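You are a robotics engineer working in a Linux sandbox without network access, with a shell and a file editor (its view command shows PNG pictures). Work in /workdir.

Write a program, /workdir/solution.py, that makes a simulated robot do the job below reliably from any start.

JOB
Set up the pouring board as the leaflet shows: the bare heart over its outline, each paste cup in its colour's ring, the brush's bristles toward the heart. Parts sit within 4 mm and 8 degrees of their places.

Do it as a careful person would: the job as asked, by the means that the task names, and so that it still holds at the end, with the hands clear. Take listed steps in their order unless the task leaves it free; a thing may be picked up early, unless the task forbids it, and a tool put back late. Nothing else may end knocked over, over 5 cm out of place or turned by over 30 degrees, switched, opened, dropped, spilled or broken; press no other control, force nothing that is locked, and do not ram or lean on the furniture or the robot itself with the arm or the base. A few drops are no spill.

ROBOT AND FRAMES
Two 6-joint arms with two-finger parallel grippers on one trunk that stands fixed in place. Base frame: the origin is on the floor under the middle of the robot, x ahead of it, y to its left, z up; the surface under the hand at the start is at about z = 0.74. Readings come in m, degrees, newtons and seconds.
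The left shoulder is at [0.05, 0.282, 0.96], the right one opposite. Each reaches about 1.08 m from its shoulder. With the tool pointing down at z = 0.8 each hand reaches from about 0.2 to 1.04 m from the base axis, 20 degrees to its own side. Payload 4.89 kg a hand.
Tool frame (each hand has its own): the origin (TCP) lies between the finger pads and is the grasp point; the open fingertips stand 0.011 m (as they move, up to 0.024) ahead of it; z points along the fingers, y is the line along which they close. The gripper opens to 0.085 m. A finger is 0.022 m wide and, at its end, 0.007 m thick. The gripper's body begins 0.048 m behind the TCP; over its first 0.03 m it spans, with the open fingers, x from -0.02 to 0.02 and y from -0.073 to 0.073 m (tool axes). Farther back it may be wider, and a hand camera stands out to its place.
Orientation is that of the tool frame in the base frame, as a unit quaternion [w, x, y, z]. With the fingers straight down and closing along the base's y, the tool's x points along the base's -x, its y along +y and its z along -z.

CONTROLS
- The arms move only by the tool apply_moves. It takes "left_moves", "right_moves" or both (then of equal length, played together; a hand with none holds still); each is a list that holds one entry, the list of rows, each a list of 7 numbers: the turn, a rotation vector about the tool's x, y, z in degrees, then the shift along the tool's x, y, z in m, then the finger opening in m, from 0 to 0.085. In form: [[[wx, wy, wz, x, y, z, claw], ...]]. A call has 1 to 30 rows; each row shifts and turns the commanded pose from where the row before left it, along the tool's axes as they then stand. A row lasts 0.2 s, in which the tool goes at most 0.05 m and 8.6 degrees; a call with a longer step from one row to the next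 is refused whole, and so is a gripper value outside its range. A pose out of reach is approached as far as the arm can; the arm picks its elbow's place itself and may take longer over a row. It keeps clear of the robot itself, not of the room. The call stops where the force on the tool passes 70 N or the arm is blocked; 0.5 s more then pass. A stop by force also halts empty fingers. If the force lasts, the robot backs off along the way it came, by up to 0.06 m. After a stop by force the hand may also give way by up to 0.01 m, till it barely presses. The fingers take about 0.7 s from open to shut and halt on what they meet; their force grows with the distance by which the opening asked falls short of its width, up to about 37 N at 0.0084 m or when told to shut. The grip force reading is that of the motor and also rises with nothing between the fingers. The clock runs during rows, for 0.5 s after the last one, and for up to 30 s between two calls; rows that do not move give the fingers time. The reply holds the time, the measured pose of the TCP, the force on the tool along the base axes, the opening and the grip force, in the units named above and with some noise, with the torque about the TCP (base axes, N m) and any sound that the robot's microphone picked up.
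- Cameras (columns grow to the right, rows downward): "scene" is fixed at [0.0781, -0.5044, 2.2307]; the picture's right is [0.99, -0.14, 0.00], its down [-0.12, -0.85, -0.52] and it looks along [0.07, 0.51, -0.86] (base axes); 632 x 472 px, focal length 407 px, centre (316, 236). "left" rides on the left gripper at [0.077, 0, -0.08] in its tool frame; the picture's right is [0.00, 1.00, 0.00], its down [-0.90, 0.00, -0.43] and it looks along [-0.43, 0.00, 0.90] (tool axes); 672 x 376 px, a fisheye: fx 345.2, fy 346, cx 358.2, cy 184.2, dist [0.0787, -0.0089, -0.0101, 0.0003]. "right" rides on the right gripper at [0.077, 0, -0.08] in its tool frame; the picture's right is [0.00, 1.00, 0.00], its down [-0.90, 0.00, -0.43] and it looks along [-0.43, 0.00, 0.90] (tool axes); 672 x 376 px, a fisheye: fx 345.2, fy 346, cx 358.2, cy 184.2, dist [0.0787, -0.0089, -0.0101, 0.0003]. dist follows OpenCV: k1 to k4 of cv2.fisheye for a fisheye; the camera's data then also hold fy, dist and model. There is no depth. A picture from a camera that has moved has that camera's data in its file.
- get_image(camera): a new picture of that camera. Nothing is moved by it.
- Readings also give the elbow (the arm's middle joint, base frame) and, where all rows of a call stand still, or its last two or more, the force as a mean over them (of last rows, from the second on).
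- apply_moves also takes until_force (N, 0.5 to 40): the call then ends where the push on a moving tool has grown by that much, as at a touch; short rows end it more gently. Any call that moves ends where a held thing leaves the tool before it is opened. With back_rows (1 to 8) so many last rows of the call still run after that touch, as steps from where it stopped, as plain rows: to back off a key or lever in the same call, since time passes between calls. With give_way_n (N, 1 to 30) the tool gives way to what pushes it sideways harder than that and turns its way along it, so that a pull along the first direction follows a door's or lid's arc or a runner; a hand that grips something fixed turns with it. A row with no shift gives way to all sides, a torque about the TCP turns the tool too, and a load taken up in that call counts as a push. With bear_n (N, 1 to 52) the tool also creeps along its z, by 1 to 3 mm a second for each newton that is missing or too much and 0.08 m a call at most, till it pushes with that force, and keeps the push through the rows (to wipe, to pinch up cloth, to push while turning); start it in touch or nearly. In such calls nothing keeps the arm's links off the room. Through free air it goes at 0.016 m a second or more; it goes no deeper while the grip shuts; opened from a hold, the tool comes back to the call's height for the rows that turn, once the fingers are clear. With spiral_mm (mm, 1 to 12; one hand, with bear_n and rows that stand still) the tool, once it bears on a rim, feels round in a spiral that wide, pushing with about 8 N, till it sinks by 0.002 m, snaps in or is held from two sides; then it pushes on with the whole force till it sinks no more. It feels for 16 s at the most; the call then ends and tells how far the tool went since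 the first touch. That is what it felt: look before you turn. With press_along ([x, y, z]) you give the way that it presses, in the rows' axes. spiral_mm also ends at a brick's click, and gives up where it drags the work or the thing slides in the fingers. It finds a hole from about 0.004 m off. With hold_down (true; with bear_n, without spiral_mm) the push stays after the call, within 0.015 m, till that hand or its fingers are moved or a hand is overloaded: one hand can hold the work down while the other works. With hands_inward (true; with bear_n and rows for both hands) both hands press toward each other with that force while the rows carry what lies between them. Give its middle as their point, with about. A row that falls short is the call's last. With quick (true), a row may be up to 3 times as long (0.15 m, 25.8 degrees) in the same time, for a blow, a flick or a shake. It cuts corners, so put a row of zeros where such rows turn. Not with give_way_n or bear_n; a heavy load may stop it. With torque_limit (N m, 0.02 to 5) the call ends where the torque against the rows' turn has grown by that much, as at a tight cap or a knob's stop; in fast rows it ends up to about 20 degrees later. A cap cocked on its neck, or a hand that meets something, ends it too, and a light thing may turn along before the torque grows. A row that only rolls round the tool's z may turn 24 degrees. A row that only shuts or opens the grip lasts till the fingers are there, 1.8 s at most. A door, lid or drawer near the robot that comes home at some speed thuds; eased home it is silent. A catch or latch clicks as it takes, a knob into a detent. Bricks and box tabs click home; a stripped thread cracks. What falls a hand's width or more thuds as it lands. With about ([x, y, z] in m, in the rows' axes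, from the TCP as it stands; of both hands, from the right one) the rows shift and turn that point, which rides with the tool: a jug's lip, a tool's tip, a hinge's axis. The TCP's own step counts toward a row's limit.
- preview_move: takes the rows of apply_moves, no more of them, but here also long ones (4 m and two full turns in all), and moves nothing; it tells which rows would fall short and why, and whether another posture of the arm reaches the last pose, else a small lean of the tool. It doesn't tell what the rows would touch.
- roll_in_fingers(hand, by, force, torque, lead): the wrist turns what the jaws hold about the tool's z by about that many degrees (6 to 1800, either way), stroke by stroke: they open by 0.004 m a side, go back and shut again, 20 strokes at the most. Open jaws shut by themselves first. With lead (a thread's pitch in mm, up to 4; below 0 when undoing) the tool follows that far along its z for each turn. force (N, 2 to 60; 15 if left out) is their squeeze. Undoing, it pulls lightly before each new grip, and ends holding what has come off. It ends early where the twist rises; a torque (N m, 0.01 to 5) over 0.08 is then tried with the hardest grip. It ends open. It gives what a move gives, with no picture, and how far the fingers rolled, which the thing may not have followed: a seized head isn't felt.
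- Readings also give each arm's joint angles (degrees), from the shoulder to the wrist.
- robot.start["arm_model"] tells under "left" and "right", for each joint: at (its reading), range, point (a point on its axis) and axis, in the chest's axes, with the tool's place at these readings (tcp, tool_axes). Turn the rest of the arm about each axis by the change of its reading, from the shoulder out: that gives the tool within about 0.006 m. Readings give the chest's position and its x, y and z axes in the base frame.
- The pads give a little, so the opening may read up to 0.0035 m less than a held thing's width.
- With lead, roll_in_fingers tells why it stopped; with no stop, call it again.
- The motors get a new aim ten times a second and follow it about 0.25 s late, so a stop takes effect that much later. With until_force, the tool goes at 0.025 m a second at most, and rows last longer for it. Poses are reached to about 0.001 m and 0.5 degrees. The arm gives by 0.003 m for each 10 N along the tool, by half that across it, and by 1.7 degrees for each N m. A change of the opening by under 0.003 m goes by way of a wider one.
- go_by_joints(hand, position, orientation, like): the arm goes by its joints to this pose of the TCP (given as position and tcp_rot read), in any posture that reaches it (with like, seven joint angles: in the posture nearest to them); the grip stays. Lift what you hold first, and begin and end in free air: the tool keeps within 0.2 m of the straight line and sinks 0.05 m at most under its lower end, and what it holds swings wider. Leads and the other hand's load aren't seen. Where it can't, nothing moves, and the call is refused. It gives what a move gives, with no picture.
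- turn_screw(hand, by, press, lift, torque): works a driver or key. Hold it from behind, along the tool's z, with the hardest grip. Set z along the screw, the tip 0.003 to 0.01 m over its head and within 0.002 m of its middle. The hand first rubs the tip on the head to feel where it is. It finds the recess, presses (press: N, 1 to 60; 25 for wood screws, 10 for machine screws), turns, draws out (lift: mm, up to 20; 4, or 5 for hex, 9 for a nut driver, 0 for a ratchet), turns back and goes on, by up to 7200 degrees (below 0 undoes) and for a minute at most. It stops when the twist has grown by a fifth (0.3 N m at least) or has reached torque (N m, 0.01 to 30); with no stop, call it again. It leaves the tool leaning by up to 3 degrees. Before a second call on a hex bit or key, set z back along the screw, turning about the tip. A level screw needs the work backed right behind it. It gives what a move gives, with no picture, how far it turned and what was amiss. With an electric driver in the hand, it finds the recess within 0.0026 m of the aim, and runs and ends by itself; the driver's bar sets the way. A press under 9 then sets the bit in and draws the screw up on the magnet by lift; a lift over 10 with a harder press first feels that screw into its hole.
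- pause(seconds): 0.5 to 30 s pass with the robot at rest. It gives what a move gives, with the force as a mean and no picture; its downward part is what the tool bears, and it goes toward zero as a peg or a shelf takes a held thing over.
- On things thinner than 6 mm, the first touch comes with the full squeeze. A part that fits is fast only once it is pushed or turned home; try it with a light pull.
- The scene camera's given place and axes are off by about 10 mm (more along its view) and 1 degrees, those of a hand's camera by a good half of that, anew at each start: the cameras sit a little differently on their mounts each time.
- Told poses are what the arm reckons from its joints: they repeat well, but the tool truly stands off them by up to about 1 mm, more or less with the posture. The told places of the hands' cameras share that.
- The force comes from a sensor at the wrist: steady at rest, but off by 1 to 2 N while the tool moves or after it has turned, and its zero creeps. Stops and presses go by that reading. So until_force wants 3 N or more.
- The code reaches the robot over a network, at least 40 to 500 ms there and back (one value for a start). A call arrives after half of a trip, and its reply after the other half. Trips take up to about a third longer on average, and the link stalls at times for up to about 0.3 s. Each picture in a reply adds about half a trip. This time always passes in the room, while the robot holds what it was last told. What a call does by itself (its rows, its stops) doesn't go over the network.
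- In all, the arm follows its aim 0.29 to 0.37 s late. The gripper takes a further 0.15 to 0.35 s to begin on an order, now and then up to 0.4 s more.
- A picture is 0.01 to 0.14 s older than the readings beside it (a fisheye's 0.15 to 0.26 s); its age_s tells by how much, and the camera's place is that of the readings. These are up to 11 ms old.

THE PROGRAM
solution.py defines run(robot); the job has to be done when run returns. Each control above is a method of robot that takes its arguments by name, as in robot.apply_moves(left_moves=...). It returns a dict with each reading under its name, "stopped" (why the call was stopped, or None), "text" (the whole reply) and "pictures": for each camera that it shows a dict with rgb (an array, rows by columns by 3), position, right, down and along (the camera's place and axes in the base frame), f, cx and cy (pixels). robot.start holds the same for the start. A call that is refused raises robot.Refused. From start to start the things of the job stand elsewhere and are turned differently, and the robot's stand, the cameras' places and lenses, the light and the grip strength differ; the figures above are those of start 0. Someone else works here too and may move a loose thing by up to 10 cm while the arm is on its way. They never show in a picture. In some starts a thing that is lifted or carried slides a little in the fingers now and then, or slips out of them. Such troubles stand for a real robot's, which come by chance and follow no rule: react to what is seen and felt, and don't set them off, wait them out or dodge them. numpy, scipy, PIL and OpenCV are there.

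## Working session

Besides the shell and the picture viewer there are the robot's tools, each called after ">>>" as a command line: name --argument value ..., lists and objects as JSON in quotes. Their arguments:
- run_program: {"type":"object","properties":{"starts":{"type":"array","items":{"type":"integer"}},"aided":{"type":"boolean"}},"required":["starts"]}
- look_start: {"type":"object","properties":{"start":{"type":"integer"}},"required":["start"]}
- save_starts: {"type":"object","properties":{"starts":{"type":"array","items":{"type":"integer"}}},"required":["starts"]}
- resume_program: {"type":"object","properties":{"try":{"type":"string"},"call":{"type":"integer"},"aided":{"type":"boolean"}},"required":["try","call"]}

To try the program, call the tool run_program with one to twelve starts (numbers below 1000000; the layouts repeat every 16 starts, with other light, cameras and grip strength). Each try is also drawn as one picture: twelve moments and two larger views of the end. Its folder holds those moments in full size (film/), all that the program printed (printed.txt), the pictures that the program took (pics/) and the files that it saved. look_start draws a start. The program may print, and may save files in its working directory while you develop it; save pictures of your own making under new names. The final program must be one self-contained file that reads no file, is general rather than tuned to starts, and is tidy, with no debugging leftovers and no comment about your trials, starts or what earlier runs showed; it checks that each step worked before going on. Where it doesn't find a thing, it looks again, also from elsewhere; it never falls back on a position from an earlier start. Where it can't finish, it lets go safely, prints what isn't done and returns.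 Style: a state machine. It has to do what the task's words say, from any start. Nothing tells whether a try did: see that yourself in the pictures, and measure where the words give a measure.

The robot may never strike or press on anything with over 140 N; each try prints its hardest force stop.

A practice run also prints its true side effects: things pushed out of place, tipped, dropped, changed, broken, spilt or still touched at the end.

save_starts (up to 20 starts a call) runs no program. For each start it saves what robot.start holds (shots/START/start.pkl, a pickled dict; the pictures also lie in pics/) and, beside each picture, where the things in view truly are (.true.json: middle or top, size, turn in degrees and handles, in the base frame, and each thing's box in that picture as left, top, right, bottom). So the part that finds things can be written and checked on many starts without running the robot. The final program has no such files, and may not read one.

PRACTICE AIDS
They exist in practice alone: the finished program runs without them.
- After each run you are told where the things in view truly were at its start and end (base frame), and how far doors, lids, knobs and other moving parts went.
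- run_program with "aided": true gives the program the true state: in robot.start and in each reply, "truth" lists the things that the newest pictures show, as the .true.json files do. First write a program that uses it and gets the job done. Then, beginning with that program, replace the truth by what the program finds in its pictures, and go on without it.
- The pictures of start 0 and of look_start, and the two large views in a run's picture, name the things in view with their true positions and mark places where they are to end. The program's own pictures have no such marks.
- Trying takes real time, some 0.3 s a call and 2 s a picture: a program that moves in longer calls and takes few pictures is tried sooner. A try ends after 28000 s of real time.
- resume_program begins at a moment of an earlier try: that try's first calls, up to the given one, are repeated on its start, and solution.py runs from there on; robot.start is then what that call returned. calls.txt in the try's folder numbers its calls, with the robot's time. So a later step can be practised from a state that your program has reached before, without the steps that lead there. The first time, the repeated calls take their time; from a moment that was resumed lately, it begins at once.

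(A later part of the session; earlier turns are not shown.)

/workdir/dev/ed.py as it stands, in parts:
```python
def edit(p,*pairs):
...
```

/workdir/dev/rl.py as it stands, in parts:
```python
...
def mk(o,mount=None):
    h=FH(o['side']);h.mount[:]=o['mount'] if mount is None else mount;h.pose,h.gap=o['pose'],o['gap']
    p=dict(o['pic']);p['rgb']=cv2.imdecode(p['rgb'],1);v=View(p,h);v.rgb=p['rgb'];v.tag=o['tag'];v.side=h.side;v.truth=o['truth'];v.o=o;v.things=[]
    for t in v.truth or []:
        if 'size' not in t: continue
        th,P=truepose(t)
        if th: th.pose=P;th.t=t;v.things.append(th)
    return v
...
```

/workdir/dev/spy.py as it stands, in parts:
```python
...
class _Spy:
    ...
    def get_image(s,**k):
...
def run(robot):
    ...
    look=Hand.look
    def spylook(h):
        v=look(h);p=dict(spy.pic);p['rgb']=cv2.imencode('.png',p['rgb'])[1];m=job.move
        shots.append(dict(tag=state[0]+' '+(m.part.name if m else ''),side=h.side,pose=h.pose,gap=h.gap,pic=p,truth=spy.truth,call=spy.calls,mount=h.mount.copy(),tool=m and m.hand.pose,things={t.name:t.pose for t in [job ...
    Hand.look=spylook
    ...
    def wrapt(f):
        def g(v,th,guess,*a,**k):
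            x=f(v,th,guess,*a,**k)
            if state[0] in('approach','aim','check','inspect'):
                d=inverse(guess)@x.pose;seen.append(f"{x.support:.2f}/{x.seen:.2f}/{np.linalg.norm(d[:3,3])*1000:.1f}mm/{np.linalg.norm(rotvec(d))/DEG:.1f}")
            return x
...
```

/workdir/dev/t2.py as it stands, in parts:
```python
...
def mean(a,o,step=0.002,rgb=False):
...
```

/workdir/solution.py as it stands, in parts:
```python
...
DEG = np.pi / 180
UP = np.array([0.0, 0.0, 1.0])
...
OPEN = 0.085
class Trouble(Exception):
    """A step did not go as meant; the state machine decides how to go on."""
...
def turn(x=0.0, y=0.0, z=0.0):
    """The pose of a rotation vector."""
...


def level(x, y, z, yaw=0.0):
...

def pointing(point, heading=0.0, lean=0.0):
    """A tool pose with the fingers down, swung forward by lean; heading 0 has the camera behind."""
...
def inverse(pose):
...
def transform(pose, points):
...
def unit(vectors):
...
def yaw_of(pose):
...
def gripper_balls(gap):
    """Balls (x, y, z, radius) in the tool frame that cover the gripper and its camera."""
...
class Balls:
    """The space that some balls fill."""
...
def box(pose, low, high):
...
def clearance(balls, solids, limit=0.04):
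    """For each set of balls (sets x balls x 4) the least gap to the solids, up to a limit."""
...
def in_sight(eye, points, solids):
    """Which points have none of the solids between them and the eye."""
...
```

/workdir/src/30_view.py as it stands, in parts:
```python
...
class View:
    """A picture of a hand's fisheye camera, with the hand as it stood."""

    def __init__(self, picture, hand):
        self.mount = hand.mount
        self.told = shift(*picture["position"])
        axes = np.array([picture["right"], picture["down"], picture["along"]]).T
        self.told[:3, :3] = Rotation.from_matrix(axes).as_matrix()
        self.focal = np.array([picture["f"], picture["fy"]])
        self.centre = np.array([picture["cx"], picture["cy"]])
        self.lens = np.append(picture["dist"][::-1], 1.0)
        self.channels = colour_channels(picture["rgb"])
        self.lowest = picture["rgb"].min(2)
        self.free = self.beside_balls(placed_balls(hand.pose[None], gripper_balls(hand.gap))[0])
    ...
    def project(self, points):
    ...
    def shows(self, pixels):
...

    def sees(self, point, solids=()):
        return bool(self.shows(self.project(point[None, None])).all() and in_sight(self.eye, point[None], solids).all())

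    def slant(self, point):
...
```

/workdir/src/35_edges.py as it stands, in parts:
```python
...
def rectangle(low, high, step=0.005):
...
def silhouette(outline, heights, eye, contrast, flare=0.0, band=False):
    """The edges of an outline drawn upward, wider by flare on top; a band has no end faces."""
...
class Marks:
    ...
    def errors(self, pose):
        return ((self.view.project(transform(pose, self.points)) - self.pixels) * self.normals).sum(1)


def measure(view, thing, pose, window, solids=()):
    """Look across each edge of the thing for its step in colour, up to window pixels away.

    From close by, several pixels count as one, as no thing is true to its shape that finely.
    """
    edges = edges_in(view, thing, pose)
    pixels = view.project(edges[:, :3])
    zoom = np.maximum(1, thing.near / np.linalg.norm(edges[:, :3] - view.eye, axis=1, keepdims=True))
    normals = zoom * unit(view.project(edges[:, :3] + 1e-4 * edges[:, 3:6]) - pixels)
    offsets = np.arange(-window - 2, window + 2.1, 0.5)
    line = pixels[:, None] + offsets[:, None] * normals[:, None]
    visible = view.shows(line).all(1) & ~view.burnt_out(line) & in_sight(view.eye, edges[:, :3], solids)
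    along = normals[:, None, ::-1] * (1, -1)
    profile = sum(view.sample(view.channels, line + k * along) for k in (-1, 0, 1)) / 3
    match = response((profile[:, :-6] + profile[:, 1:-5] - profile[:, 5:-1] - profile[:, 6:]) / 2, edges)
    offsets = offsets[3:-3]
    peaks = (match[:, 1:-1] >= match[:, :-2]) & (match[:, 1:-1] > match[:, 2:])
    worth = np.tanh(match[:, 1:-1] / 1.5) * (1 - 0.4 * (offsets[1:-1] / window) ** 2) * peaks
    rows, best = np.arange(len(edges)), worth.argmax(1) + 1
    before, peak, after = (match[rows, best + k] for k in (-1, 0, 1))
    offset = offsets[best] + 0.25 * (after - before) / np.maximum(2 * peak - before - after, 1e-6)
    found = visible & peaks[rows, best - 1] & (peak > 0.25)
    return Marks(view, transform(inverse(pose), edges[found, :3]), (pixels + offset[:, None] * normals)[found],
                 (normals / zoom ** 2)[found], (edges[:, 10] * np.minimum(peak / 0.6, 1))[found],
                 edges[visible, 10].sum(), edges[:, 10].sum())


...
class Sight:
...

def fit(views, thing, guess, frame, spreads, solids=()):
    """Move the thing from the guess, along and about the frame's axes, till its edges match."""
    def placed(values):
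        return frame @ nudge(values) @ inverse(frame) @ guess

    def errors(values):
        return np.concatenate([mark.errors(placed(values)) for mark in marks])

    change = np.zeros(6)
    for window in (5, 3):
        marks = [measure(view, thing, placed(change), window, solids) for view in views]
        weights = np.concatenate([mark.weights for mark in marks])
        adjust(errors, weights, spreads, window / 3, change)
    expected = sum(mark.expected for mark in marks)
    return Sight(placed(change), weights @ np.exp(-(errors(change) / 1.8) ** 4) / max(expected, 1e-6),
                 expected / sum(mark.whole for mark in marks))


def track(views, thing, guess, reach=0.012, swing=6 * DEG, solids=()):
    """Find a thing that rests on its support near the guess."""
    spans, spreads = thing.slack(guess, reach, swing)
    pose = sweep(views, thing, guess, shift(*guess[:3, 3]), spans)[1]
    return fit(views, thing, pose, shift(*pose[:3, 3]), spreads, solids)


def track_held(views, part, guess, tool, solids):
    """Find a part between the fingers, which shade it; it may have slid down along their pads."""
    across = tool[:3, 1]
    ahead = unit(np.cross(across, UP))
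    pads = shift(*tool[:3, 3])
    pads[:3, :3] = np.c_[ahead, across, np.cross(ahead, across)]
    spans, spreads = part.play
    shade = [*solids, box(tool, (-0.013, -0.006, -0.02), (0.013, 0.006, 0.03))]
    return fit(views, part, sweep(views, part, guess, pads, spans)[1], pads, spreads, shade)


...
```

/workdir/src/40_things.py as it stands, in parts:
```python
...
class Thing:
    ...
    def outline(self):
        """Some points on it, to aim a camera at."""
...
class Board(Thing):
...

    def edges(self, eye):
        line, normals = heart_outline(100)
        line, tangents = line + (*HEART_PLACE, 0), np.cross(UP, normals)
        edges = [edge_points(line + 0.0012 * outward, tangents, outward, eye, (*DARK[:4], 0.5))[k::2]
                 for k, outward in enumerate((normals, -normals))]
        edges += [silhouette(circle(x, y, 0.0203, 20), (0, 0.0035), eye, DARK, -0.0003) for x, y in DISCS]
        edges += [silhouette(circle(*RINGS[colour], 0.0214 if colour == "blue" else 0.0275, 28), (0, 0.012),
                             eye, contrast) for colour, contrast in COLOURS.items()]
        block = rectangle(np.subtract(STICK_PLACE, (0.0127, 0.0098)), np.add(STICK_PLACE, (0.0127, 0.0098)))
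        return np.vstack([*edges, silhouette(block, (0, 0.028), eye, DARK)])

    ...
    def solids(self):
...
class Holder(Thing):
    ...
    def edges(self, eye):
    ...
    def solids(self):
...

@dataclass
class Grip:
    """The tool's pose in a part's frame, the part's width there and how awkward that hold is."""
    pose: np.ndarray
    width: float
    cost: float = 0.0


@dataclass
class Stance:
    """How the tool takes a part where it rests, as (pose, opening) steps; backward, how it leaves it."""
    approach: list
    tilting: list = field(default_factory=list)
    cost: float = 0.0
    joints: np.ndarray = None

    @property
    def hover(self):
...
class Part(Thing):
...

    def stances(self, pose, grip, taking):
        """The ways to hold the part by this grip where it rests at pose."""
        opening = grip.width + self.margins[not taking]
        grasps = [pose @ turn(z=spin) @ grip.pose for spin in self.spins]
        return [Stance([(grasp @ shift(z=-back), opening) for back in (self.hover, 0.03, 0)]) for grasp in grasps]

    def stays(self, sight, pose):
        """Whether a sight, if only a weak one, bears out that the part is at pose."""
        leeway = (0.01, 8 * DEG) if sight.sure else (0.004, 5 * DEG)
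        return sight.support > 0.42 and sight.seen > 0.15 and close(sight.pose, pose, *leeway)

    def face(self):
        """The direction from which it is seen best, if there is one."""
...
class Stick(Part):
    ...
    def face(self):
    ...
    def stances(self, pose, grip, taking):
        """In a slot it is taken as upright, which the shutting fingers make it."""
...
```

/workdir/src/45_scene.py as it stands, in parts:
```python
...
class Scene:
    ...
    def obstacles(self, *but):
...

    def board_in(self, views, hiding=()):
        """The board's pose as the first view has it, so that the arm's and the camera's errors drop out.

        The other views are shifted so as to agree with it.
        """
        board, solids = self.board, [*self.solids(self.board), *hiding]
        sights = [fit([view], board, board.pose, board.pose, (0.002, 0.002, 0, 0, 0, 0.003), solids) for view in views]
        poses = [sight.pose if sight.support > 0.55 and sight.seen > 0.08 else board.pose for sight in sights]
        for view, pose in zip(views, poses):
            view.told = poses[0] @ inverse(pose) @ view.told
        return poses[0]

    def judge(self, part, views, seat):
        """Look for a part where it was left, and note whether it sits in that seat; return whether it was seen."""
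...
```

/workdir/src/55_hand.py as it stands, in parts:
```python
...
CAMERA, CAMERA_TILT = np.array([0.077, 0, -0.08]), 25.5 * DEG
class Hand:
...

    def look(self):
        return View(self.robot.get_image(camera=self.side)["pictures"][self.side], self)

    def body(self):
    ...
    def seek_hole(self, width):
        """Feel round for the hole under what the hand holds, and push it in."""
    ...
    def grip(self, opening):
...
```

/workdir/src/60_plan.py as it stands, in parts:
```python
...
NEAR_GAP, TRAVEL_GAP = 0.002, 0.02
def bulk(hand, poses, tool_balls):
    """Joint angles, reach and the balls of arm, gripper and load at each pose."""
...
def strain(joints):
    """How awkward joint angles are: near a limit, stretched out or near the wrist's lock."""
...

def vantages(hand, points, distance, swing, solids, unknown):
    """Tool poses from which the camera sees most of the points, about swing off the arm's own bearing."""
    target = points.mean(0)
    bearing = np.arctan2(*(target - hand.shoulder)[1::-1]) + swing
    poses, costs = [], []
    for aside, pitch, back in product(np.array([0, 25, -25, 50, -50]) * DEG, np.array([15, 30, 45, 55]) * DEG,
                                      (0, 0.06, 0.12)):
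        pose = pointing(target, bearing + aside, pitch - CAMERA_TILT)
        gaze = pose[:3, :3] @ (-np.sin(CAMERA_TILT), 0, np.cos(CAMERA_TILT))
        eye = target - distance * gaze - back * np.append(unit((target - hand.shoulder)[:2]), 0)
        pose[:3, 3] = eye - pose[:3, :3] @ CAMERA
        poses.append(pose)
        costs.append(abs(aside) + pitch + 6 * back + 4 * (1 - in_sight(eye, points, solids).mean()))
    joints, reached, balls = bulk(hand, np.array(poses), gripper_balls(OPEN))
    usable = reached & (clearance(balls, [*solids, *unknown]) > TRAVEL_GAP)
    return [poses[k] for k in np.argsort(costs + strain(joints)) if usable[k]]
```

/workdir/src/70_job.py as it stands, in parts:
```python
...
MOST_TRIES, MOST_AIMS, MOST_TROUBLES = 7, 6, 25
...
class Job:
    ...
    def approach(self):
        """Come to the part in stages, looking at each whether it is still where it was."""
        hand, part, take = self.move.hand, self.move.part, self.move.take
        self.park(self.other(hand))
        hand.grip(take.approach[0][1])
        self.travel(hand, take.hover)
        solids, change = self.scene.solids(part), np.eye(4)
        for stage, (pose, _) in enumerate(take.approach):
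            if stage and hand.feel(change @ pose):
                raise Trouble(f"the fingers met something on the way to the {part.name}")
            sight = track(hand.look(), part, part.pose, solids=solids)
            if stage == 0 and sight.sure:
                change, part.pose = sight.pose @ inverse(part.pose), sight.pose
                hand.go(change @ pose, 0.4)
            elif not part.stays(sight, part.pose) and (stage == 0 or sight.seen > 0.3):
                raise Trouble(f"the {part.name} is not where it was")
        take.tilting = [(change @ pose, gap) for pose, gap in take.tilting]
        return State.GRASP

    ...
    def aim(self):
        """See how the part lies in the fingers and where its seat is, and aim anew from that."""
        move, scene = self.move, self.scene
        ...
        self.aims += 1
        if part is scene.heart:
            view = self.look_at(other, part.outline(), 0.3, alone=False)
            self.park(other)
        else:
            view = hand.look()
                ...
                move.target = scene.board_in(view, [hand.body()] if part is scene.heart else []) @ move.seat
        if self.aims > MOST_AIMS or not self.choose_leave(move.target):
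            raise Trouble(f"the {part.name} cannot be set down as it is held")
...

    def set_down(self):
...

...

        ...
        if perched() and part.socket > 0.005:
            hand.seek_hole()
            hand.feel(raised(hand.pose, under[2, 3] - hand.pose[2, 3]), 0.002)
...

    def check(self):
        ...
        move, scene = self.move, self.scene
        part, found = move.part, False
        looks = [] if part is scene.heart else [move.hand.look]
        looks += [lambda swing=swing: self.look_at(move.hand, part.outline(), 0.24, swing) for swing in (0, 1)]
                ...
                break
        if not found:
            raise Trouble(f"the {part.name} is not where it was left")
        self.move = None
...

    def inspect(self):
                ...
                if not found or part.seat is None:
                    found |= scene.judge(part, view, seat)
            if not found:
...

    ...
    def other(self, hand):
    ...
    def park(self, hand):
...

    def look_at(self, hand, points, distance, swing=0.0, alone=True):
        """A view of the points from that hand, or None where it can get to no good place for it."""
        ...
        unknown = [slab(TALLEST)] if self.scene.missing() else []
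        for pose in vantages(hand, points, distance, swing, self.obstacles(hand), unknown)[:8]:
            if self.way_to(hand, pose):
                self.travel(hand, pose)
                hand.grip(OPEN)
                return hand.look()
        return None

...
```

```bash
cd /workdir && python - <<'EOF'
import sys;sys.path.insert(0,'dev')
from ed import edit
edit('30_view.py',
('''    """A picture of a hand's fisheye camera, with the hand as it stood."""

    def __init__(self, picture, hand):
        self.mount = hand.mount
''','''    """A picture of a hand's fisheye camera, with the hand as it stood; screens are solids then in its way."""

    def __init__(self, picture, hand, screens=()):
        self.mount, self.screens = hand.mount, screens
'''),
('''    def sees(self, point, solids=()):
        return bool(self.shows(self.project(point[None, None])).all() and in_sight(self.eye, point[None], solids).all())
''','''    def unhidden(self, points, solids):
        return in_sight(self.eye, points, [*solids, *self.screens])

    def sees(self, point, solids=()):
        return bool(self.shows(self.project(point[None, None])).all() and self.unhidden(point[None], solids).all())
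'''))
edit('35_edges.py',
('in_sight(view.eye, edges[:, :3], solids)','view.unhidden(edges[:, :3], solids)'),
('''        return ((self.view.project(transform(pose, self.points)) - self.pixels) * self.normals).sum(1)
''','''        return ((self.view.project(transform(pose, self.points)) - self.pixels) * self.normals).sum(1)

    def agreeing(self, pose):
        return self.weights @ np.exp(-(self.errors(pose) / 1.8) ** 4)
'''),
(('@dataclass\nclass Sight:','def fit('),'''@dataclass
class Sight:
    """A fitted pose with the share of its edges that is seen.

    support is the share of the seen edges that agree with the pose, and least that share in the worst view.
    """
    pose: np.ndarray
    seen: float
    support: float
    least: float

    @property
    def sure(self):
        return self.seen > 0.3 and self.support > 0.55 and self.least > 0.35


'''),
(('    expected = sum(mark.expected for mark in marks)\n    return Sight','def track('),'''    agreeing, expected, whole = np.array([(mark.agreeing(placed(change)), mark.expected + 1e-6, mark.whole)
                                          for mark in marks]).T
    support = agreeing.sum() / expected.sum()
    return Sight(placed(change), expected.sum() / whole.sum(), support,
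                 (agreeing / expected)[expected > 0.15 * whole].min(initial=support))


'''),
('def track_held(views, part, guess, tool, solids):','def track_held(views, part, guess, tool):'),
('ahead = unit(np.cross(across, UP))','ahead = unit(np.cross(across, UP - 0.02 * tool[:3, 2]))'),
('shade = [*solids, box(','shade = [box('))
edit('40_things.py',
('sight.support > 0.42 and sight.seen > 0.15','sight.least > 0.42 and sight.seen > 0.15'),
('''        grasps = [pose @ turn(z=spin) @ grip.pose for spin in self.spins]
''','''        grasps = [self.gripped(pose) @ turn(z=spin) @ grip.pose for spin in self.spins]
'''),
('''    def stays(self, sight, pose):''','''    def gripped(self, pose):
        """The pose that it takes as the fingers shut on it."""
        return pose

    def stays(self, sight, pose):'''),
(('''    def stances(self, pose, grip, taking):
        """In a slot it is''','''    def edges(self, eye):
        return silhouette(rectangle((-0.005'''),'''    def gripped(self, pose):
        return level(*transform(pose, 0.014 * UP)[:2], pose[2, 3], yaw_of(pose)) if pose[2, 2] > 0.7 else pose

'''))
edit('45_scene.py',
('def board_in(self, views, hiding=()):','def board_in(self, views):'),
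('[*self.solids(self.board), *hiding]','self.solids(self.board)'))
edit('55_hand.py',
('''    def look(self):
        return View(self.robot.get_image(camera=self.side)["pictures"][self.side], self)''','''    def look(self, *screens):
        return View(self.robot.get_image(camera=self.side)["pictures"][self.side], self, screens)'''))
edit('60_plan.py',
(('def vantages(',None),'''def vantages(hand, points, distance, swing, face, solids, unknown):
    """Tool poses from which the camera sees most of the points, about swing off the arm's own bearing.

    Where a face is given, they look along that direction or against it as nearly as they can.
    """
    target = points.mean(0)
    bearing = np.arctan2(*(target - hand.shoulder)[1::-1]) + swing
    asides = np.arange(-50, 51, 25) if face is None else np.arange(-120, 121, 20)
    poses, costs = [], []
    for aside, pitch, back in product(asides * DEG, np.array([15, 30, 45, 55]) * DEG, (0, 0.06, 0.12)):
        pose = pointing(target, bearing + aside, pitch - CAMERA_TILT)
        gaze = pose[:3, :3] @ (-np.sin(CAMERA_TILT), 0, np.cos(CAMERA_TILT))
        eye = target - distance * gaze - back * np.append(unit((target - hand.shoulder)[:2]), 0)
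        pose[:3, 3] = eye - pose[:3, :3] @ CAMERA
        poses.append(pose)
        askew = abs(aside) + pitch if face is None else 0.2 * abs(aside) + 3 * (1 - abs(unit(eye - target) @ face))
        costs.append(askew + 6 * back + 4 * (1 - in_sight(eye, points, solids).mean()))
    joints, reached, balls = bulk(hand, np.array(poses), gripper_balls(OPEN))
    usable = reached & (clearance(balls, [*solids, *unknown]) > TRAVEL_GAP)
    return [poses[k] for k in np.argsort(costs + strain(joints)) if usable[k]]
'''))
edit('70_job.py',
('sight = track(hand.look(), part, part.pose, solids=solids)','sight = track([hand.look()], part, part.pose, solids=solids)'),
('change, part.pose = sight.pose @ inverse(part.pose), sight.pose','change, part.pose = part.gripped(sight.pose) @ inverse(part.gripped(part.pose)), sight.pose'),
(('''        if part is scene.heart:
            view = self.look_at(other''','''        if self.aims > MOST_AIMS'''),'''        views = [] if part is scene.heart else [hand.look()]
        if part.flat:
            views += filter(None, [self.look_at(other, part.outline(), 0.28, face=part.face(), alone=False)])
            self.park(other)
        if views:
            board = scene.board_in(views)
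            sight = track_held(views, part, part.pose, hand.pose)
            if sight.sure:
                part.pose = sight.pose
                move.grip.pose = inverse(part.pose) @ hand.pose
            if move.seat is not None:
                move.target = board @ move.seat
'''),
('hand.seek_hole()','hand.seek_hole(part.spiral)'),
(('''        part, found = move.part, False
        looks = []''','''        if not found:
            raise Trouble(f"the {part.name} is not where it was left")'''),'''        hand, part, found = move.hand, move.part, False
        first = [] if part is scene.heart else [hand.look()]
        for swing in (0, 1) if part.flat else (None, 0, 1):
            view = first[0] if swing is None else self.look_at(hand, part.outline(), 0.24, swing, part.face())
            found |= view is not None and scene.judge(part, [*first, view] if part.flat else [view], move.seat)
            if found and (move.seat is None or part.seat is not None):
                break
'''),
('found |= scene.judge(part, view, seat)','found |= scene.judge(part, [view], seat)'),
('def look_at(self, hand, points, distance, swing=0.0, alone=True):','def look_at(self, hand, points, distance, swing=0.0, face=None, alone=True):'),
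('vantages(hand, points, distance, swing, self.obstacles(hand), unknown)','vantages(hand, points, distance, swing, face, self.obstacles(hand), unknown)'),
('''                hand.grip(OPEN)
                return hand.look()''','''                hand.grip(OPEN)
                return hand.look(self.other(hand).body())'''))
edit('dev/spy.py',
('''    def spylook(h):
        v=look(h);''','''    def spylook(h,*scr):
        v=look(h,*scr);'''),
('shots.append(dict(tag=','shots.append(dict(screens=[s.balls for s in scr],tag='),
('f"{x.support:.2f}/{x.seen:.2f}/','f"{x.support:.2f}{f\'({x.least:.2f})\' if len(v)>1 else \'\'}/{x.seen:.2f}/'))
edit('dev/rl.py',("v=View(p,h);","v=View(p,h,[Balls(b) for b in o.get('screens',[])]);"))
EOF
grep -n "track(\|track_held(\|judge(\|board_in(" dev/*.py | cut -c1-200; python dev/build.py dev/spy.py; python -m pyflakes solution.py 2>&1 | head; cat dev/pv.py
```

```text
dev/h1.py:10:            a=track_held(v,h,P,tool,[body])
dev/ih.py:5:    x=track_held(v,p,p.pose,o['tool'],[]);print(a,round(x.support,2),round(x.seen,2),(x.pose-p.pose)[:3,3]*1000)
dev/ov.py:9:        x=track(v,t,t.pose,solids=sol);it.append((t,x.pose));print(a,t.name,t.pose[:3,3],round(x.support,2),round(x.seen,2),(x.pose-t.pose)[:3,3]*1000)
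dev/r1.py:8:        s=track(v,miss,miss.pose,0.006);print(i,round(s.support,2),round(s.seen,2),round(apart(s.pose,miss.pose)*1000,1),round(v.slant(miss.pose[:3,3]),2))
dev/r2.py:7:    s=track(v,b,o['things']['board'],0.02,4*DEG);print(i,v.side,round(s.support,2),round(s.seen,2),(s.pose-b.pose)[:2,3]*1000,v.eye)
dev/r3.py:9:    s=track(v,sc.board,sc.board.pose,0.02,4*DEG);s2=track(v,sc.board,sc.board.pose,0.035,4*DEG);print(i,v.side,round(s.support,2),round(s.seen,2),(s.pose-sc.board.pose)[:2,3]*1000,round(s2
dev/s2.py:6:    pl=spots(V,th.mark[2],pt[2],th.mark[1]);dd=np.linalg.norm(pl-pt,axis=1);print(s,name,pt,'rank',dd.argmin(),dd.min().round(3),transform(inverse(P),pl[dd.argmin()]),[f"{i}:{x.support:.2f
dev/s3.py:13:        x=track(V[i],th,P,0.005);ims.append(overlay(V[i],[(th,x.pose)],4,300));m=measure(V[i],th,x.pose,3);e=m.errors(x.pose)[m.points[:,2]>0.054];print(s,i,x.support,len(e),e.mean().roun
dev/sets.py:11:            W=[v for v in V if v.tag in('survey','over riser','placed riser','hover riser') and track(v,b,b.pose,0.02,4*DEG).seen>0.35]
dev/spy.py:40:    def board_in(*a):
dev/sv.py:20:    sp=np.array([(s.pose-sc.board.pose)[:2,3]*1000 for v in V for s in [track(v,sc.board,sc.board.pose)] if s.seen>0.5])
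dev/t1.py:11:    x=track(v,b,T,0.02,4*DEG);print('  ',x.support,x.seen,time.time()-t1)
dev/t4.py:15:            x=track(v,th,g,solids=sol)
dev/t5.py:30:                s=track(v,r,shift(*rng.normal(0,0.002,2),0)@t.pose,solids=sol+[x for u in rs if u is not t for x in u.solids()]);R[k][0].append((s.support,s.seen,apart(s.pose,t.pose)*1000
dev/t5.py:32:                s=track(v,r,P,solids=sol);R[k][1].append((s.support,s.seen))
dev/t6.py:21:            s=track(v,t,shift(*rng.normal(0,0.0015,2),0)@t.pose,solids=sol);k=t.name.split()[0]
dev/t6.py:23:            s=track(v,t,shift(*rng.uniform(0.03,0.07)*unit(np.r_[rng.normal(0,1,2),0]))@t.pose,solids=sol)
dev/t7.py:22:            PasteCup.edges=e;s=track(v,t,g,solids=sol)
dev/t7.py:24:            s=track(v,t,n,solids=sol)
dev/t8.py:9:            G=P@getattr(th,'IN_HOLDER',np.eye(4));S=[track(v,th,G,0.006 if th is not h else 0.02,2*DEG) for v in V if v.sees(transform(G,th.mark[0]))]
python3.13: No module named pyflakes
import build,time,sys,pickle
from data import load
from show import sheet
globals().update(build.module().__dict__)
np.set_printoptions(precision=3,suppress=True,linewidth=170)
class FH:
    def __init__(s,side): s.side=side;s.mount=np.zeros(6)
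def mkviews(views,mounts=None):
    hands={n:FH(n) for n in('left','right')};out=[]
    if mounts:
        for n in hands: hands[n].mount[:]=mounts[n]
    for o in views:
        h=hands[o['side']]
        if 'read' in o:
            r=o['read'];q=r[h.side+'_tcp_rot'];h.pose=shift(*r[h.side+'_position']);h.pose[:3,:3]=Rotation.from_quat([*q[1:],q[0]]).as_matrix();h.gap=r[h.side+'_finger_gap']
        else: h.pose,h.gap=o['pose'],o['gap']
        v=View(o['pic'],h);v.rgb=o['pic']['rgb'];v.tag=o['tag'];v.side=h.side;v.truth=o.get('truth');out.append(v)
    return hands,out
def overlay(v,items,scale=1,crop=None):
    im=cv2.resize(np.ascontiguousarray(v.rgb[:,:,::-1]),None,fx=scale,fy=scale,interpolation=cv2.INTER_CUBIC)
    for th,pose in items:
        e=edges_in(v,th,pose);u=(v.project(e[:,:3])+.5)*scale-.5
        for p,w in zip(u,e[:,10]): cv2.circle(im,(int(p[0]*16),int(p[1]*16)),14,(0,255,0) if w>0.4 else (255,0,255),-1,cv2.LINE_AA,4)
    if crop:
        c=np.clip(u.mean(0),crop//2,np.array(im.shape[1::-1])-crop//2).astype(int);im=im[c[1]-crop//2:c[1]+crop//2,c[0]-crop//2:c[0]+crop//2]
    return im[::-1,::-1]
def truepose(t):
    n=t['name'];c=np.array(t['centre']);y=t['yaw']*DEG
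    if 'leaflet' in n: return Leaflet('leaflet'),level(*c[:2],0.74,y)@shift(y=-0.098)
    if n=='pouring board': return Board('board'),level(*c[:2],BOARD_Z,y)
    z=t['foot_top_z'][0]
    for k,f,zz in (('riser',lambda:Riser('riser'),z),('paste',lambda:PasteCup(n.split()[0]),z),('dropper',lambda:Dropper('dropper'),z),('plywood',lambda:Heart('heart',[]),c[2]+0.0005),('dabbing',lambda:Brush('brush'),c[2]),('stir stick',lambda:Stick('stick'),z),('brush holder',lambda:Holder('holder'),z)):
        if k in n: return f(),level(*c[:2],zz,y)
    return None,None
```

>>> run_program --starts '[53,58,59,61,62,63]' --aided true

```text
start 53: the program ran to its end; ended at 645 s after 330 calls; force stops 0; side effects: none; picture: runs/014_start53/film.png
truly, at the start (base frame, m): pouring board middle [0.641, 0.212, 0.761], turned -93.0 degrees; small riser cup middle [0.452, 0.303, 0.76], turned 11.0 degrees; small riser cup middle [0.378, -0.05, 0.76], turned -131.0 degrees; small riser cup middle [0.886, -0.069, 0.76], turned 27.0 degrees; small riser cup middle [0.772, -0.192, 0.76], turned -154.0 degrees; bare plywood heart middle [0.664, 0.503, 0.775], turned -87.0 degrees; red paste cup middle [0.753, -0.071, 0.768], turned 45.0 degrees; gold paste cup middle [0.512, -0.106, 0.768], turned -120.0 degrees; silver paste cup middle [0.41, 0.097, 0.768], turned -50.0 degrees; alcohol dropper middle [0.906, -0.15, 0.789], turned -28.0 degrees; dabbing brush middle [0.513, 0.518, 0.768], turned -88.0 degrees; upright stir stick middle [0.547, 0.435, 0.809], turned -88.0 degrees; pendant box middle [0.645, -0.355, 0.748], turned -97.0 degrees; purple heart paperweight middle [0.523, -0.355, 0.748], turned -80.0 degrees; pink mailer left inner wall middle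 [0.545, -0.449, 0.741], turned to -0.0 degrees (shut 90.0, open 0.0); brush holder middle [0.526, 0.498, 0.76], turned -88.0 degrees
truly, at the end (base frame, m): pouring board middle [0.641, 0.211, 0.761], turned -93.0 degrees; small riser cup middle [0.617, 0.318, 0.774], turned 10.0 degrees; small riser cup middle [0.613, 0.256, 0.774], turned -58.0 degrees; bare plywood heart middle [0.631, 0.287, 0.797], turned -93.0 degrees; red paste cup middle [0.713, 0.146, 0.782], turned 57.0 degrees; gold paste cup middle [0.709, 0.075, 0.782], turned -93.0 degrees; silver paste cup middle [0.641, 0.149, 0.782], turned -39.0 degrees; alcohol dropper middle [0.637, 0.078, 0.803], turned -29.0 degrees; dabbing brush middle [0.54, 0.145, 0.77], turned -93.0 degrees; upright stir stick middle [0.579, 0.079, 0.811], turned -93.0 degrees; pink mailer left front ear middle [0.466, -0.523, 0.741], turned to -0.0 degrees (shut 90.0, open 0.0); brush holder middle [0.526, 0.498, 0.76], turned -88.0 degrees; pink mailer front wall middle [0.465, -0.63, 0.741], turned to 0.0 degrees (shut 90.0, open 0.0); pink mailer left outer wall middle [0.545, -0.513, 0.741], turned to -0.0 degrees (shut 90.0, open 0.0); pink mailer left wall top middle [0.545, -0.48, 0.741], turned to -0.0 degrees (shut 90.0, open 0.0); pink mailer left inner wall middle [0.545, -0.449, 0.741], turned to -0.0 degrees (shut 90.0, open 0.0)
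truly, parts that move: pink mailer left inner wall turns from 90 (shut) to 0 (open) degrees: -0 at the start, -0 to -0 on the way, -0 at the end; pink mailer left front ear turns from 90 (shut) to 0 (open) degrees: -0 at the start, -0 to -0 on the way, -0 at the end; pink mailer front wall turns from 90 (shut) to 0 (open) degrees: 0 at the start, 0 to 0 on the way, 0 at the end; pink mailer left outer wall turns from 90 (shut) to 0 (open) degrees: -0 at the start, -0 to -0 on the way, -0 at the end; pink mailer left wall top turns from 90 (shut) to 0 (open) degrees: -0 at the start, -0 to -0 on the way, -0 at the end; pink mailer back wall turns from 90 (shut) to 0 (open) degrees: -0 at the start, -0 to -0 on the way, -0 at the end; pink mailer left lid wing turns from 90 (shut) to 0 (open) degrees: 0 at the start, 0 to 0 on the way, 0 at the end; pink mailer left back ear turns from 90 (shut) to 0 (open) degrees: 0 at the start, 0 to 0 on the way, 0 at the end
The pouring board is set up.

start 58: the program ran to its end; ended at 767 s after 349 calls; force stops 0; side effects: none; picture: runs/014_start58/film.png
truly, at the start (base frame, m): pouring board middle [0.725, 0.06, 0.761], turned -90.0 degrees; small riser cup middle [0.533, -0.028, 0.76], turned -155.0 degrees; small riser cup middle [0.559, -0.195, 0.76], turned -102.0 degrees; small riser cup middle [0.677, -0.278, 0.76], turned 79.0 degrees; small riser cup middle [1.019, -0.28, 0.76], turned 141.0 degrees; bare plywood heart middle [0.827, 0.386, 0.775], turned -71.0 degrees; red paste cup middle [0.796, -0.174, 0.768], turned 51.0 degrees; gold paste cup middle [0.582, -0.338, 0.768], turned -74.0 degrees; silver paste cup middle [0.69, -0.163, 0.768], turned 121.0 degrees; alcohol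 dropper middle [0.759, -0.269, 0.789], turned 5.0 degrees; dabbing brush middle [0.597, 0.39, 0.768], turned -85.0 degrees; upright stir stick middle [0.637, 0.309, 0.809], turned -85.0 degrees; purple heart paperweight middle [0.623, -0.505, 0.748], turned -80.0 degrees; pendant box middle [0.745, -0.505, 0.748], turned -97.0 degrees; brush holder middle [0.612, 0.371, 0.76], turned -85.0 degrees; pink mailer left inner wall middle [0.645, -0.599, 0.741], turned to -0.0 degrees (shut 90.0, open 0.0)
truly, at the end (base frame, m): pouring board middle [0.725, 0.06, 0.761], turned -90.0 degrees; small riser cup middle [0.695, 0.104, 0.774], turned -140.0 degrees; small riser cup middle [0.761, 0.092, 0.774], turned -73.0 degrees; small riser cup middle [0.695, 0.166, 0.774], turned 108.0 degrees; small riser cup middle [0.763, 0.179, 0.774], turned 170.0 degrees; bare plywood heart middle [0.711, 0.136, 0.797], turned -90.0 degrees; red paste cup middle [0.801, -0.002, 0.782], turned 66.0 degrees; gold paste cup middle [0.8, -0.073, 0.782], turned -65.0 degrees; silver paste cup middle [0.728, -0.002, 0.782], turned 136.0 degrees; alcohol dropper middle [0.729, -0.072, 0.803], turned 18.0 degrees; dabbing brush middle [0.626, -0.01, 0.77], turned -90.0 degrees; upright stir stick middle [0.67, -0.074, 0.811], turned -90.0 degrees; purple heart paperweight middle [0.623, -0.505, 0.748], turned -80.0 degrees; pink mailer left front ear middle [0.566, -0.673, 0.741], turned to -0.0 degrees (shut 90.0, open 0.0); brush holder middle [0.612, 0.372, 0.76], turned -85.0 degrees; pink mailer left inner wall middle [0.645, -0.599, 0.741], turned to -0.0 degrees (shut 90.0, open 0.0)
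truly, parts that move: pink mailer left inner wall turns from 90 (shut) to 0 (open) degrees: -0 at the start, -0 to -0 on the way, -0 at the end; pink mailer left front ear turns from 90 (shut) to 0 (open) degrees: -0 at the start, -0 to -0 on the way, -0 at the end; pink mailer left wall top turns from 90 (shut) to 0 (open) degrees: -0 at the start, -0 to -0 on the way, -0 at the end; pink mailer left outer wall turns from 90 (shut) to 0 (open) degrees: -0 at the start, -0 to -0 on the way, -0 at the end; pink mailer left back ear turns from 90 (shut) to 0 (open) degrees: 0 at the start, 0 to 0 on the way, 0 at the end
CARRY: the right arm fell short (stopped in row 11 (right hand): the held thing left the tool; the commanded pose is now the measured one)
The pouring board is set up.

start 59: the program ran to its end; ended at 784 s after 331 calls; force stops 0; side effects: none; picture: runs/014_start59/film.png
truly, at the start (base frame, m): pouring board middle [0.705, 0.163, 0.761], turned -178.0 degrees; small riser cup middle [0.581, -0.02, 0.76], turned 1.0 degrees; small riser cup middle [0.612, -0.2, 0.76], turned 113.0 degrees; small riser cup middle [0.76, -0.173, 0.76], turned -106.0 degrees; small riser cup middle [0.86, -0.049, 0.76], turned 124.0 degrees; bare plywood heart middle [0.81, 0.404, 0.775], turned -82.0 degrees; red paste cup middle [0.855, -0.27, 0.768], turned 135.0 degrees; gold paste cup middle [0.771, -0.043, 0.768], turned -62.0 degrees; silver paste cup middle [0.95, -0.232, 0.768], turned 175.0 degrees; alcohol dropper middle [0.678, -0.053, 0.789], turned 20.0 degrees; dabbing brush middle [0.629, 0.403, 0.768], turned -81.0 degrees; upright stir stick middle [0.674, 0.325, 0.809], turned -81.0 degrees; brush holder middle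 [0.645, 0.386, 0.76], turned -81.0 degrees; board rest middle [0.815, 0.405, 0.756], turned -90.0 degrees; purple heart paperweight middle [0.673, -0.455, 0.748], turned -80.0 degrees; pendant box middle [0.795, -0.455, 0.748], turned -97.0 degrees
truly, at the end (base frame, m): pouring board middle [0.705, 0.163, 0.761], turned -178.0 degrees; small riser cup middle [0.738, 0.128, 0.774], turned 18.0 degrees; small riser cup middle [0.749, 0.195, 0.774], turned -74.0 degrees; small riser cup middle [0.825, 0.131, 0.774], turned 142.0 degrees; bare plywood heart middle [0.779, 0.179, 0.797], turned -178.0 degrees; red paste cup middle [0.645, 0.087, 0.782], turned 168.0 degrees; gold paste cup middle [0.576, 0.084, 0.782], turned -46.0 degrees; silver paste cup middle [0.644, 0.158, 0.782], turned -153.0 degrees; alcohol dropper middle [0.573, 0.157, 0.803], turned 37.0 degrees; dabbing brush middle [0.634, 0.258, 0.77], turned -178.0 degrees; upright stir stick middle [0.575, 0.214, 0.811], turned -178.0 degrees; pink mailer left front ear middle [0.616, -0.623, 0.741], turned to -0.0 degrees (shut 90.0, open 0.0); brush holder middle [0.645, 0.386, 0.76], turned -81.0 degrees; purple heart paperweight middle [0.673, -0.455, 0.748], turned -80.0 degrees; pink mailer left inner wall middle [0.695, -0.549, 0.741], turned to -0.0 degrees (shut 90.0, open 0.0); pink mailer left wall top middle [0.695, -0.58, 0.741], turned to -0.0 degrees (shut 90.0, open 0.0)
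truly, parts that move: pink mailer left front ear turns from 90 (shut) to 0 (open) degrees: -0 at the start, -0 to -0 on the way, -0 at the end; pink mailer left inner wall turns from 90 (shut) to 0 (open) degrees: -0 at the start, -0 to -0 on the way, -0 at the end; pink mailer left wall top turns from 90 (shut) to 0 (open) degrees: -0 at the start, -0 to -0 on the way, -0 at the end; pink mailer front wall turns from 90 (shut) to 0 (open) degrees: 0 at the start, 0 to 0 on the way, 0 at the end; pink mailer left outer wall turns from 90 (shut) to 0 (open) degrees: -0 at the start, -0 to -0 on the way, -0 at the end
The pouring board is set up.

start 61: the program ran to its end; ended at 348 s after 120 calls; force stops 0; side effects: none; picture: runs/014_start61/film.png
truly, at the start (base frame, m): pouring board middle [0.742, 0.108, 0.761], turned -92.0 degrees; small riser cup middle [0.487, 0.117, 0.76], turned -80.0 degrees; small riser cup middle [0.63, -0.191, 0.76], turned -10.0 degrees; small riser cup middle [0.938, -0.215, 0.76], turned 6.0 degrees; small riser cup middle [0.752, -0.137, 0.76], turned 82.0 degrees; bare plywood heart middle [0.785, 0.393, 0.775], turned -91.0 degrees; red paste cup middle [0.764, -0.233, 0.768], turned 111.0 degrees; gold paste cup middle [0.571, -0.111, 0.768], turned 102.0 degrees; silver paste cup middle [0.624, -0.287, 0.768], turned 10.0 degrees; alcohol dropper middle [0.455, -0.156, 0.789], turned -101.0 degrees; dabbing brush middle [0.529, 0.43, 0.768], turned -91.0 degrees; upright stir stick middle [0.559, 0.346, 0.809], turned -91.0 degrees; purple heart paperweight middle [0.623, -0.455, 0.748], turned -80.0 degrees; pendant box middle [0.745, -0.455, 0.748], turned -97.0 degrees; pink mailer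 left inner wall middle [0.645, -0.549, 0.741], turned to -0.0 degrees (shut 90.0, open 0.0); pink mailer left wall top middle [0.645, -0.58, 0.741], turned to -0.0 degrees (shut 90.0, open 0.0)
truly, at the end (base frame, m): pouring board middle [0.742, 0.108, 0.761], turned -92.0 degrees; small riser cup middle [0.487, 0.117, 0.76], turned -80.0 degrees; small riser cup middle [0.63, -0.191, 0.76], turned -10.0 degrees; small riser cup middle [0.938, -0.215, 0.76], turned 6.0 degrees; small riser cup middle [0.752, -0.137, 0.76], turned 82.0 degrees; bare plywood heart middle [0.785, 0.393, 0.775], turned -91.0 degrees; red paste cup middle [0.764, -0.233, 0.768], turned 111.0 degrees; gold paste cup middle [0.571, -0.111, 0.768], turned 102.0 degrees; silver paste cup middle [0.624, -0.287, 0.768], turned 10.0 degrees; alcohol dropper middle [0.455, -0.156, 0.789], turned -101.0 degrees; dabbing brush middle [0.529, 0.43, 0.768], turned -91.0 degrees; upright stir stick middle [0.559, 0.346, 0.809], turned -91.0 degrees; brush holder middle [0.541, 0.41, 0.76], turned -91.0 degrees; pink mailer left front ear middle [0.566, -0.623, 0.741], turned to -0.0 degrees (shut 90.0, open 0.0); purple heart paperweight middle [0.623, -0.455, 0.748], turned -80.0 degrees; pink mailer left inner wall middle [0.645, -0.549, 0.741], turned to -0.0 degrees (shut 90.0, open 0.0)
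truly, parts that move: pink mailer left inner wall turns from 90 (shut) to 0 (open) degrees: -0 at the start, -0 to -0 on the way, -0 at the end; pink mailer left wall top turns from 90 (shut) to 0 (open) degrees: -0 at the start, -0 to -0 on the way, -0 at the end; pink mailer left front ear turns from 90 (shut) to 0 (open) degrees: -0 at the start, -0 to -0 on the way, -0 at the end; pink mailer left outer wall turns from 90 (shut) to 0 (open) degrees: -0 at the start, -0 to -0 on the way, -0 at the end
Not found: dropper
Not done: riser cup 1, riser cup 2, riser cup 3, riser cup 4, heart, silver paste cup, gold paste cup, red paste cup, dropper, brush, stir stick

start 62: the program ran to its end; ended at 815 s after 366 calls; force stops 0; side effects: none; picture: runs/014_start62/film.png
truly, at the start (base frame, m): pouring board middle [0.582, 0.099, 0.761], turned -3.0 degrees; small riser cup middle [0.659, -0.35, 0.76], turned -178.0 degrees; small riser cup middle [0.705, -0.242, 0.76], turned -6.0 degrees; small riser cup middle [0.474, -0.304, 0.76], turned 23.0 degrees; small riser cup middle [0.813, -0.276, 0.76], turned 79.0 degrees; bare plywood heart middle [0.714, 0.354, 0.775], turned -84.0 degrees; red paste cup middle [0.577, -0.129, 0.768], turned -20.0 degrees; gold paste cup middle [0.47, -0.212, 0.768], turned -11.0 degrees; silver paste cup middle [0.733, -0.325, 0.768], turned -85.0 degrees; alcohol dropper middle [0.768, -0.204, 0.789], turned 178.0 degrees; dabbing brush middle [0.472, 0.375, 0.768], turned -87.0 degrees; upright stir stick middle [0.509, 0.293, 0.809], turned -87.0 degrees; purple heart paperweight middle [0.573, -0.505, 0.748], turned -80.0 degrees; pendant box middle [0.695, -0.505, 0.748], turned -97.0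 degrees; brush holder middle [0.486, 0.356, 0.76], turned -87.0 degrees; pink mailer left inner wall middle [0.595, -0.599, 0.741], turned to -0.0 degrees (shut 90.0, open 0.0)
truly, at the end (base frame, m): pouring board middle [0.582, 0.099, 0.761], turned -3.0 degrees; small riser cup middle [0.465, 0.144, 0.774], turned -120.0 degrees; small riser cup middle [0.536, 0.072, 0.774], turned 21.0 degrees; small riser cup middle [0.474, 0.076, 0.774], turned 66.0 degrees; bare plywood heart middle [0.505, 0.089, 0.797], turned -3.0 degrees; red paste cup middle [0.649, 0.17, 0.782], turned 7.0 degrees; gold paste cup middle [0.718, 0.165, 0.782], turned 31.0 degrees; silver paste cup middle [0.644, 0.099, 0.782], turned -59.0 degrees; alcohol dropper middle [0.713, 0.094, 0.803], turned -156.0 degrees; dabbing brush middle [0.645, -0.003, 0.77], turned -4.0 degrees; upright stir stick middle [0.713, 0.036, 0.811], turned 177.0 degrees; purple heart paperweight middle [0.573, -0.505, 0.748], turned -80.0 degrees; brush holder middle [0.486, 0.356, 0.76], turned -87.0 degrees; pink mailer left front ear middle [0.516, -0.673, 0.741], turned to -0.0 degrees (shut 90.0, open 0.0); pink mailer left inner wall middle [0.595, -0.599, 0.741], turned to -0.0 degrees (shut 90.0, open 0.0); puzzle piece middle [0.621, 0.573, 0.752], turned 10.0 degrees
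truly, parts that move: pink mailer left inner wall turns from 90 (shut) to 0 (open) degrees: -0 at the start, -0 to -0 on the way, -0 at the end; pink mailer left front ear turns from 90 (shut) to 0 (open) degrees: -0 at the start, -0 to -0 on the way, -0 at the end; pink mailer left wall top turns from 90 (shut) to 0 (open) degrees: -0 at the start, -0 to -0 on the way, -0 at the end; pink mailer left outer wall turns from 90 (shut) to 0 (open) degrees: -0 at the start, -0 to -0 on the way, -0 at the end
The pouring board is set up.

start 63: the program ran to its end; ended at 755 s after 363 calls; force stops 0; side effects: none; picture: runs/014_start63/film.png
truly, at the start (base frame, m): pouring board middle [0.849, 0.114, 0.761], turned -91.0 degrees; small riser cup middle [0.6, -0.044, 0.76], turned -11.0 degrees; small riser cup middle [0.912, -0.231, 0.76], turned -43.0 degrees; small riser cup middle [0.655, -0.23, 0.76], turned 167.0 degrees; small riser cup middle [0.958, -0.145, 0.76], turned 113.0 degrees; bare plywood heart middle [0.879, 0.418, 0.775], turned -81.0 degrees; red paste cup middle [1.083, -0.195, 0.768], turned 119.0 degrees; gold paste cup middle [0.768, -0.156, 0.768], turned 154.0 degrees; silver paste cup middle [0.856, -0.139, 0.768], turned 108.0 degrees; alcohol dropper middle [0.753, -0.231, 0.789], turned -66.0 degrees; dabbing brush middle [0.606, 0.316, 0.768], turned -72.0 degrees; upright stir stick middle [0.663, 0.246, 0.809], turned -72.0 degrees; purple heart paperweight middle [0.723, -0.455, 0.748], turned -80.0 degrees; brush holder middle [0.624, 0.301, 0.76], turned -72.0 degrees; pink mailer left inner wall middle [0.745, -0.549, 0.741], turned to -0.0 degrees (shut 90.0, open 0.0); pink mailer left wall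 top middle [0.745, -0.58, 0.741], turned to -0.0 degrees (shut 90.0, open 0.0)
truly, at the end (base frame, m): pouring board middle [0.849, 0.114, 0.761], turned -91.0 degrees; small riser cup middle [0.819, 0.159, 0.774], turned 2.0 degrees; small riser cup middle [0.821, 0.221, 0.774], turned -15.0 degrees; small riser cup middle [0.886, 0.146, 0.774], turned 126.0 degrees; bare plywood heart middle [0.836, 0.19, 0.797], turned -91.0 degrees; red paste cup middle [0.924, 0.051, 0.782], turned -122.0 degrees; gold paste cup middle [0.921, -0.019, 0.782], turned 154.0 degrees; silver paste cup middle [0.851, 0.052, 0.782], turned 123.0 degrees; alcohol dropper middle [0.85, -0.018, 0.803], turned -52.0 degrees; dabbing brush middle [0.75, 0.045, 0.77], turned -91.0 degrees; upright stir stick middle [0.792, -0.02, 0.811], turned -90.0 degrees; pink mailer left front ear middle [0.666, -0.623, 0.741], turned to -0.0 degrees (shut 90.0, open 0.0)
truly, parts that move: pink mailer left inner wall turns from 90 (shut) to 0 (open) degrees: -0 at the start, -0 to -0 on the way, -0 at the end; pink mailer left wall top turns from 90 (shut) to 0 (open) degrees: -0 at the start, -0 to -0 on the way, -0 at the end; pink mailer left front ear turns from 90 (shut) to 0 (open) degrees: -0 at the start, -0 to -0 on the way, -0 at the end; pink mailer left lid wing turns from 90 (shut) to 0 (open) degrees: 0 at the start, 0 to 0 on the way, 0 at the end; pink mailer left outer wall turns from 90 (shut) to 0 (open) degrees: -0 at the start, -0 to -0 on the way, -0 at the end
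The pouring board is set up.
```

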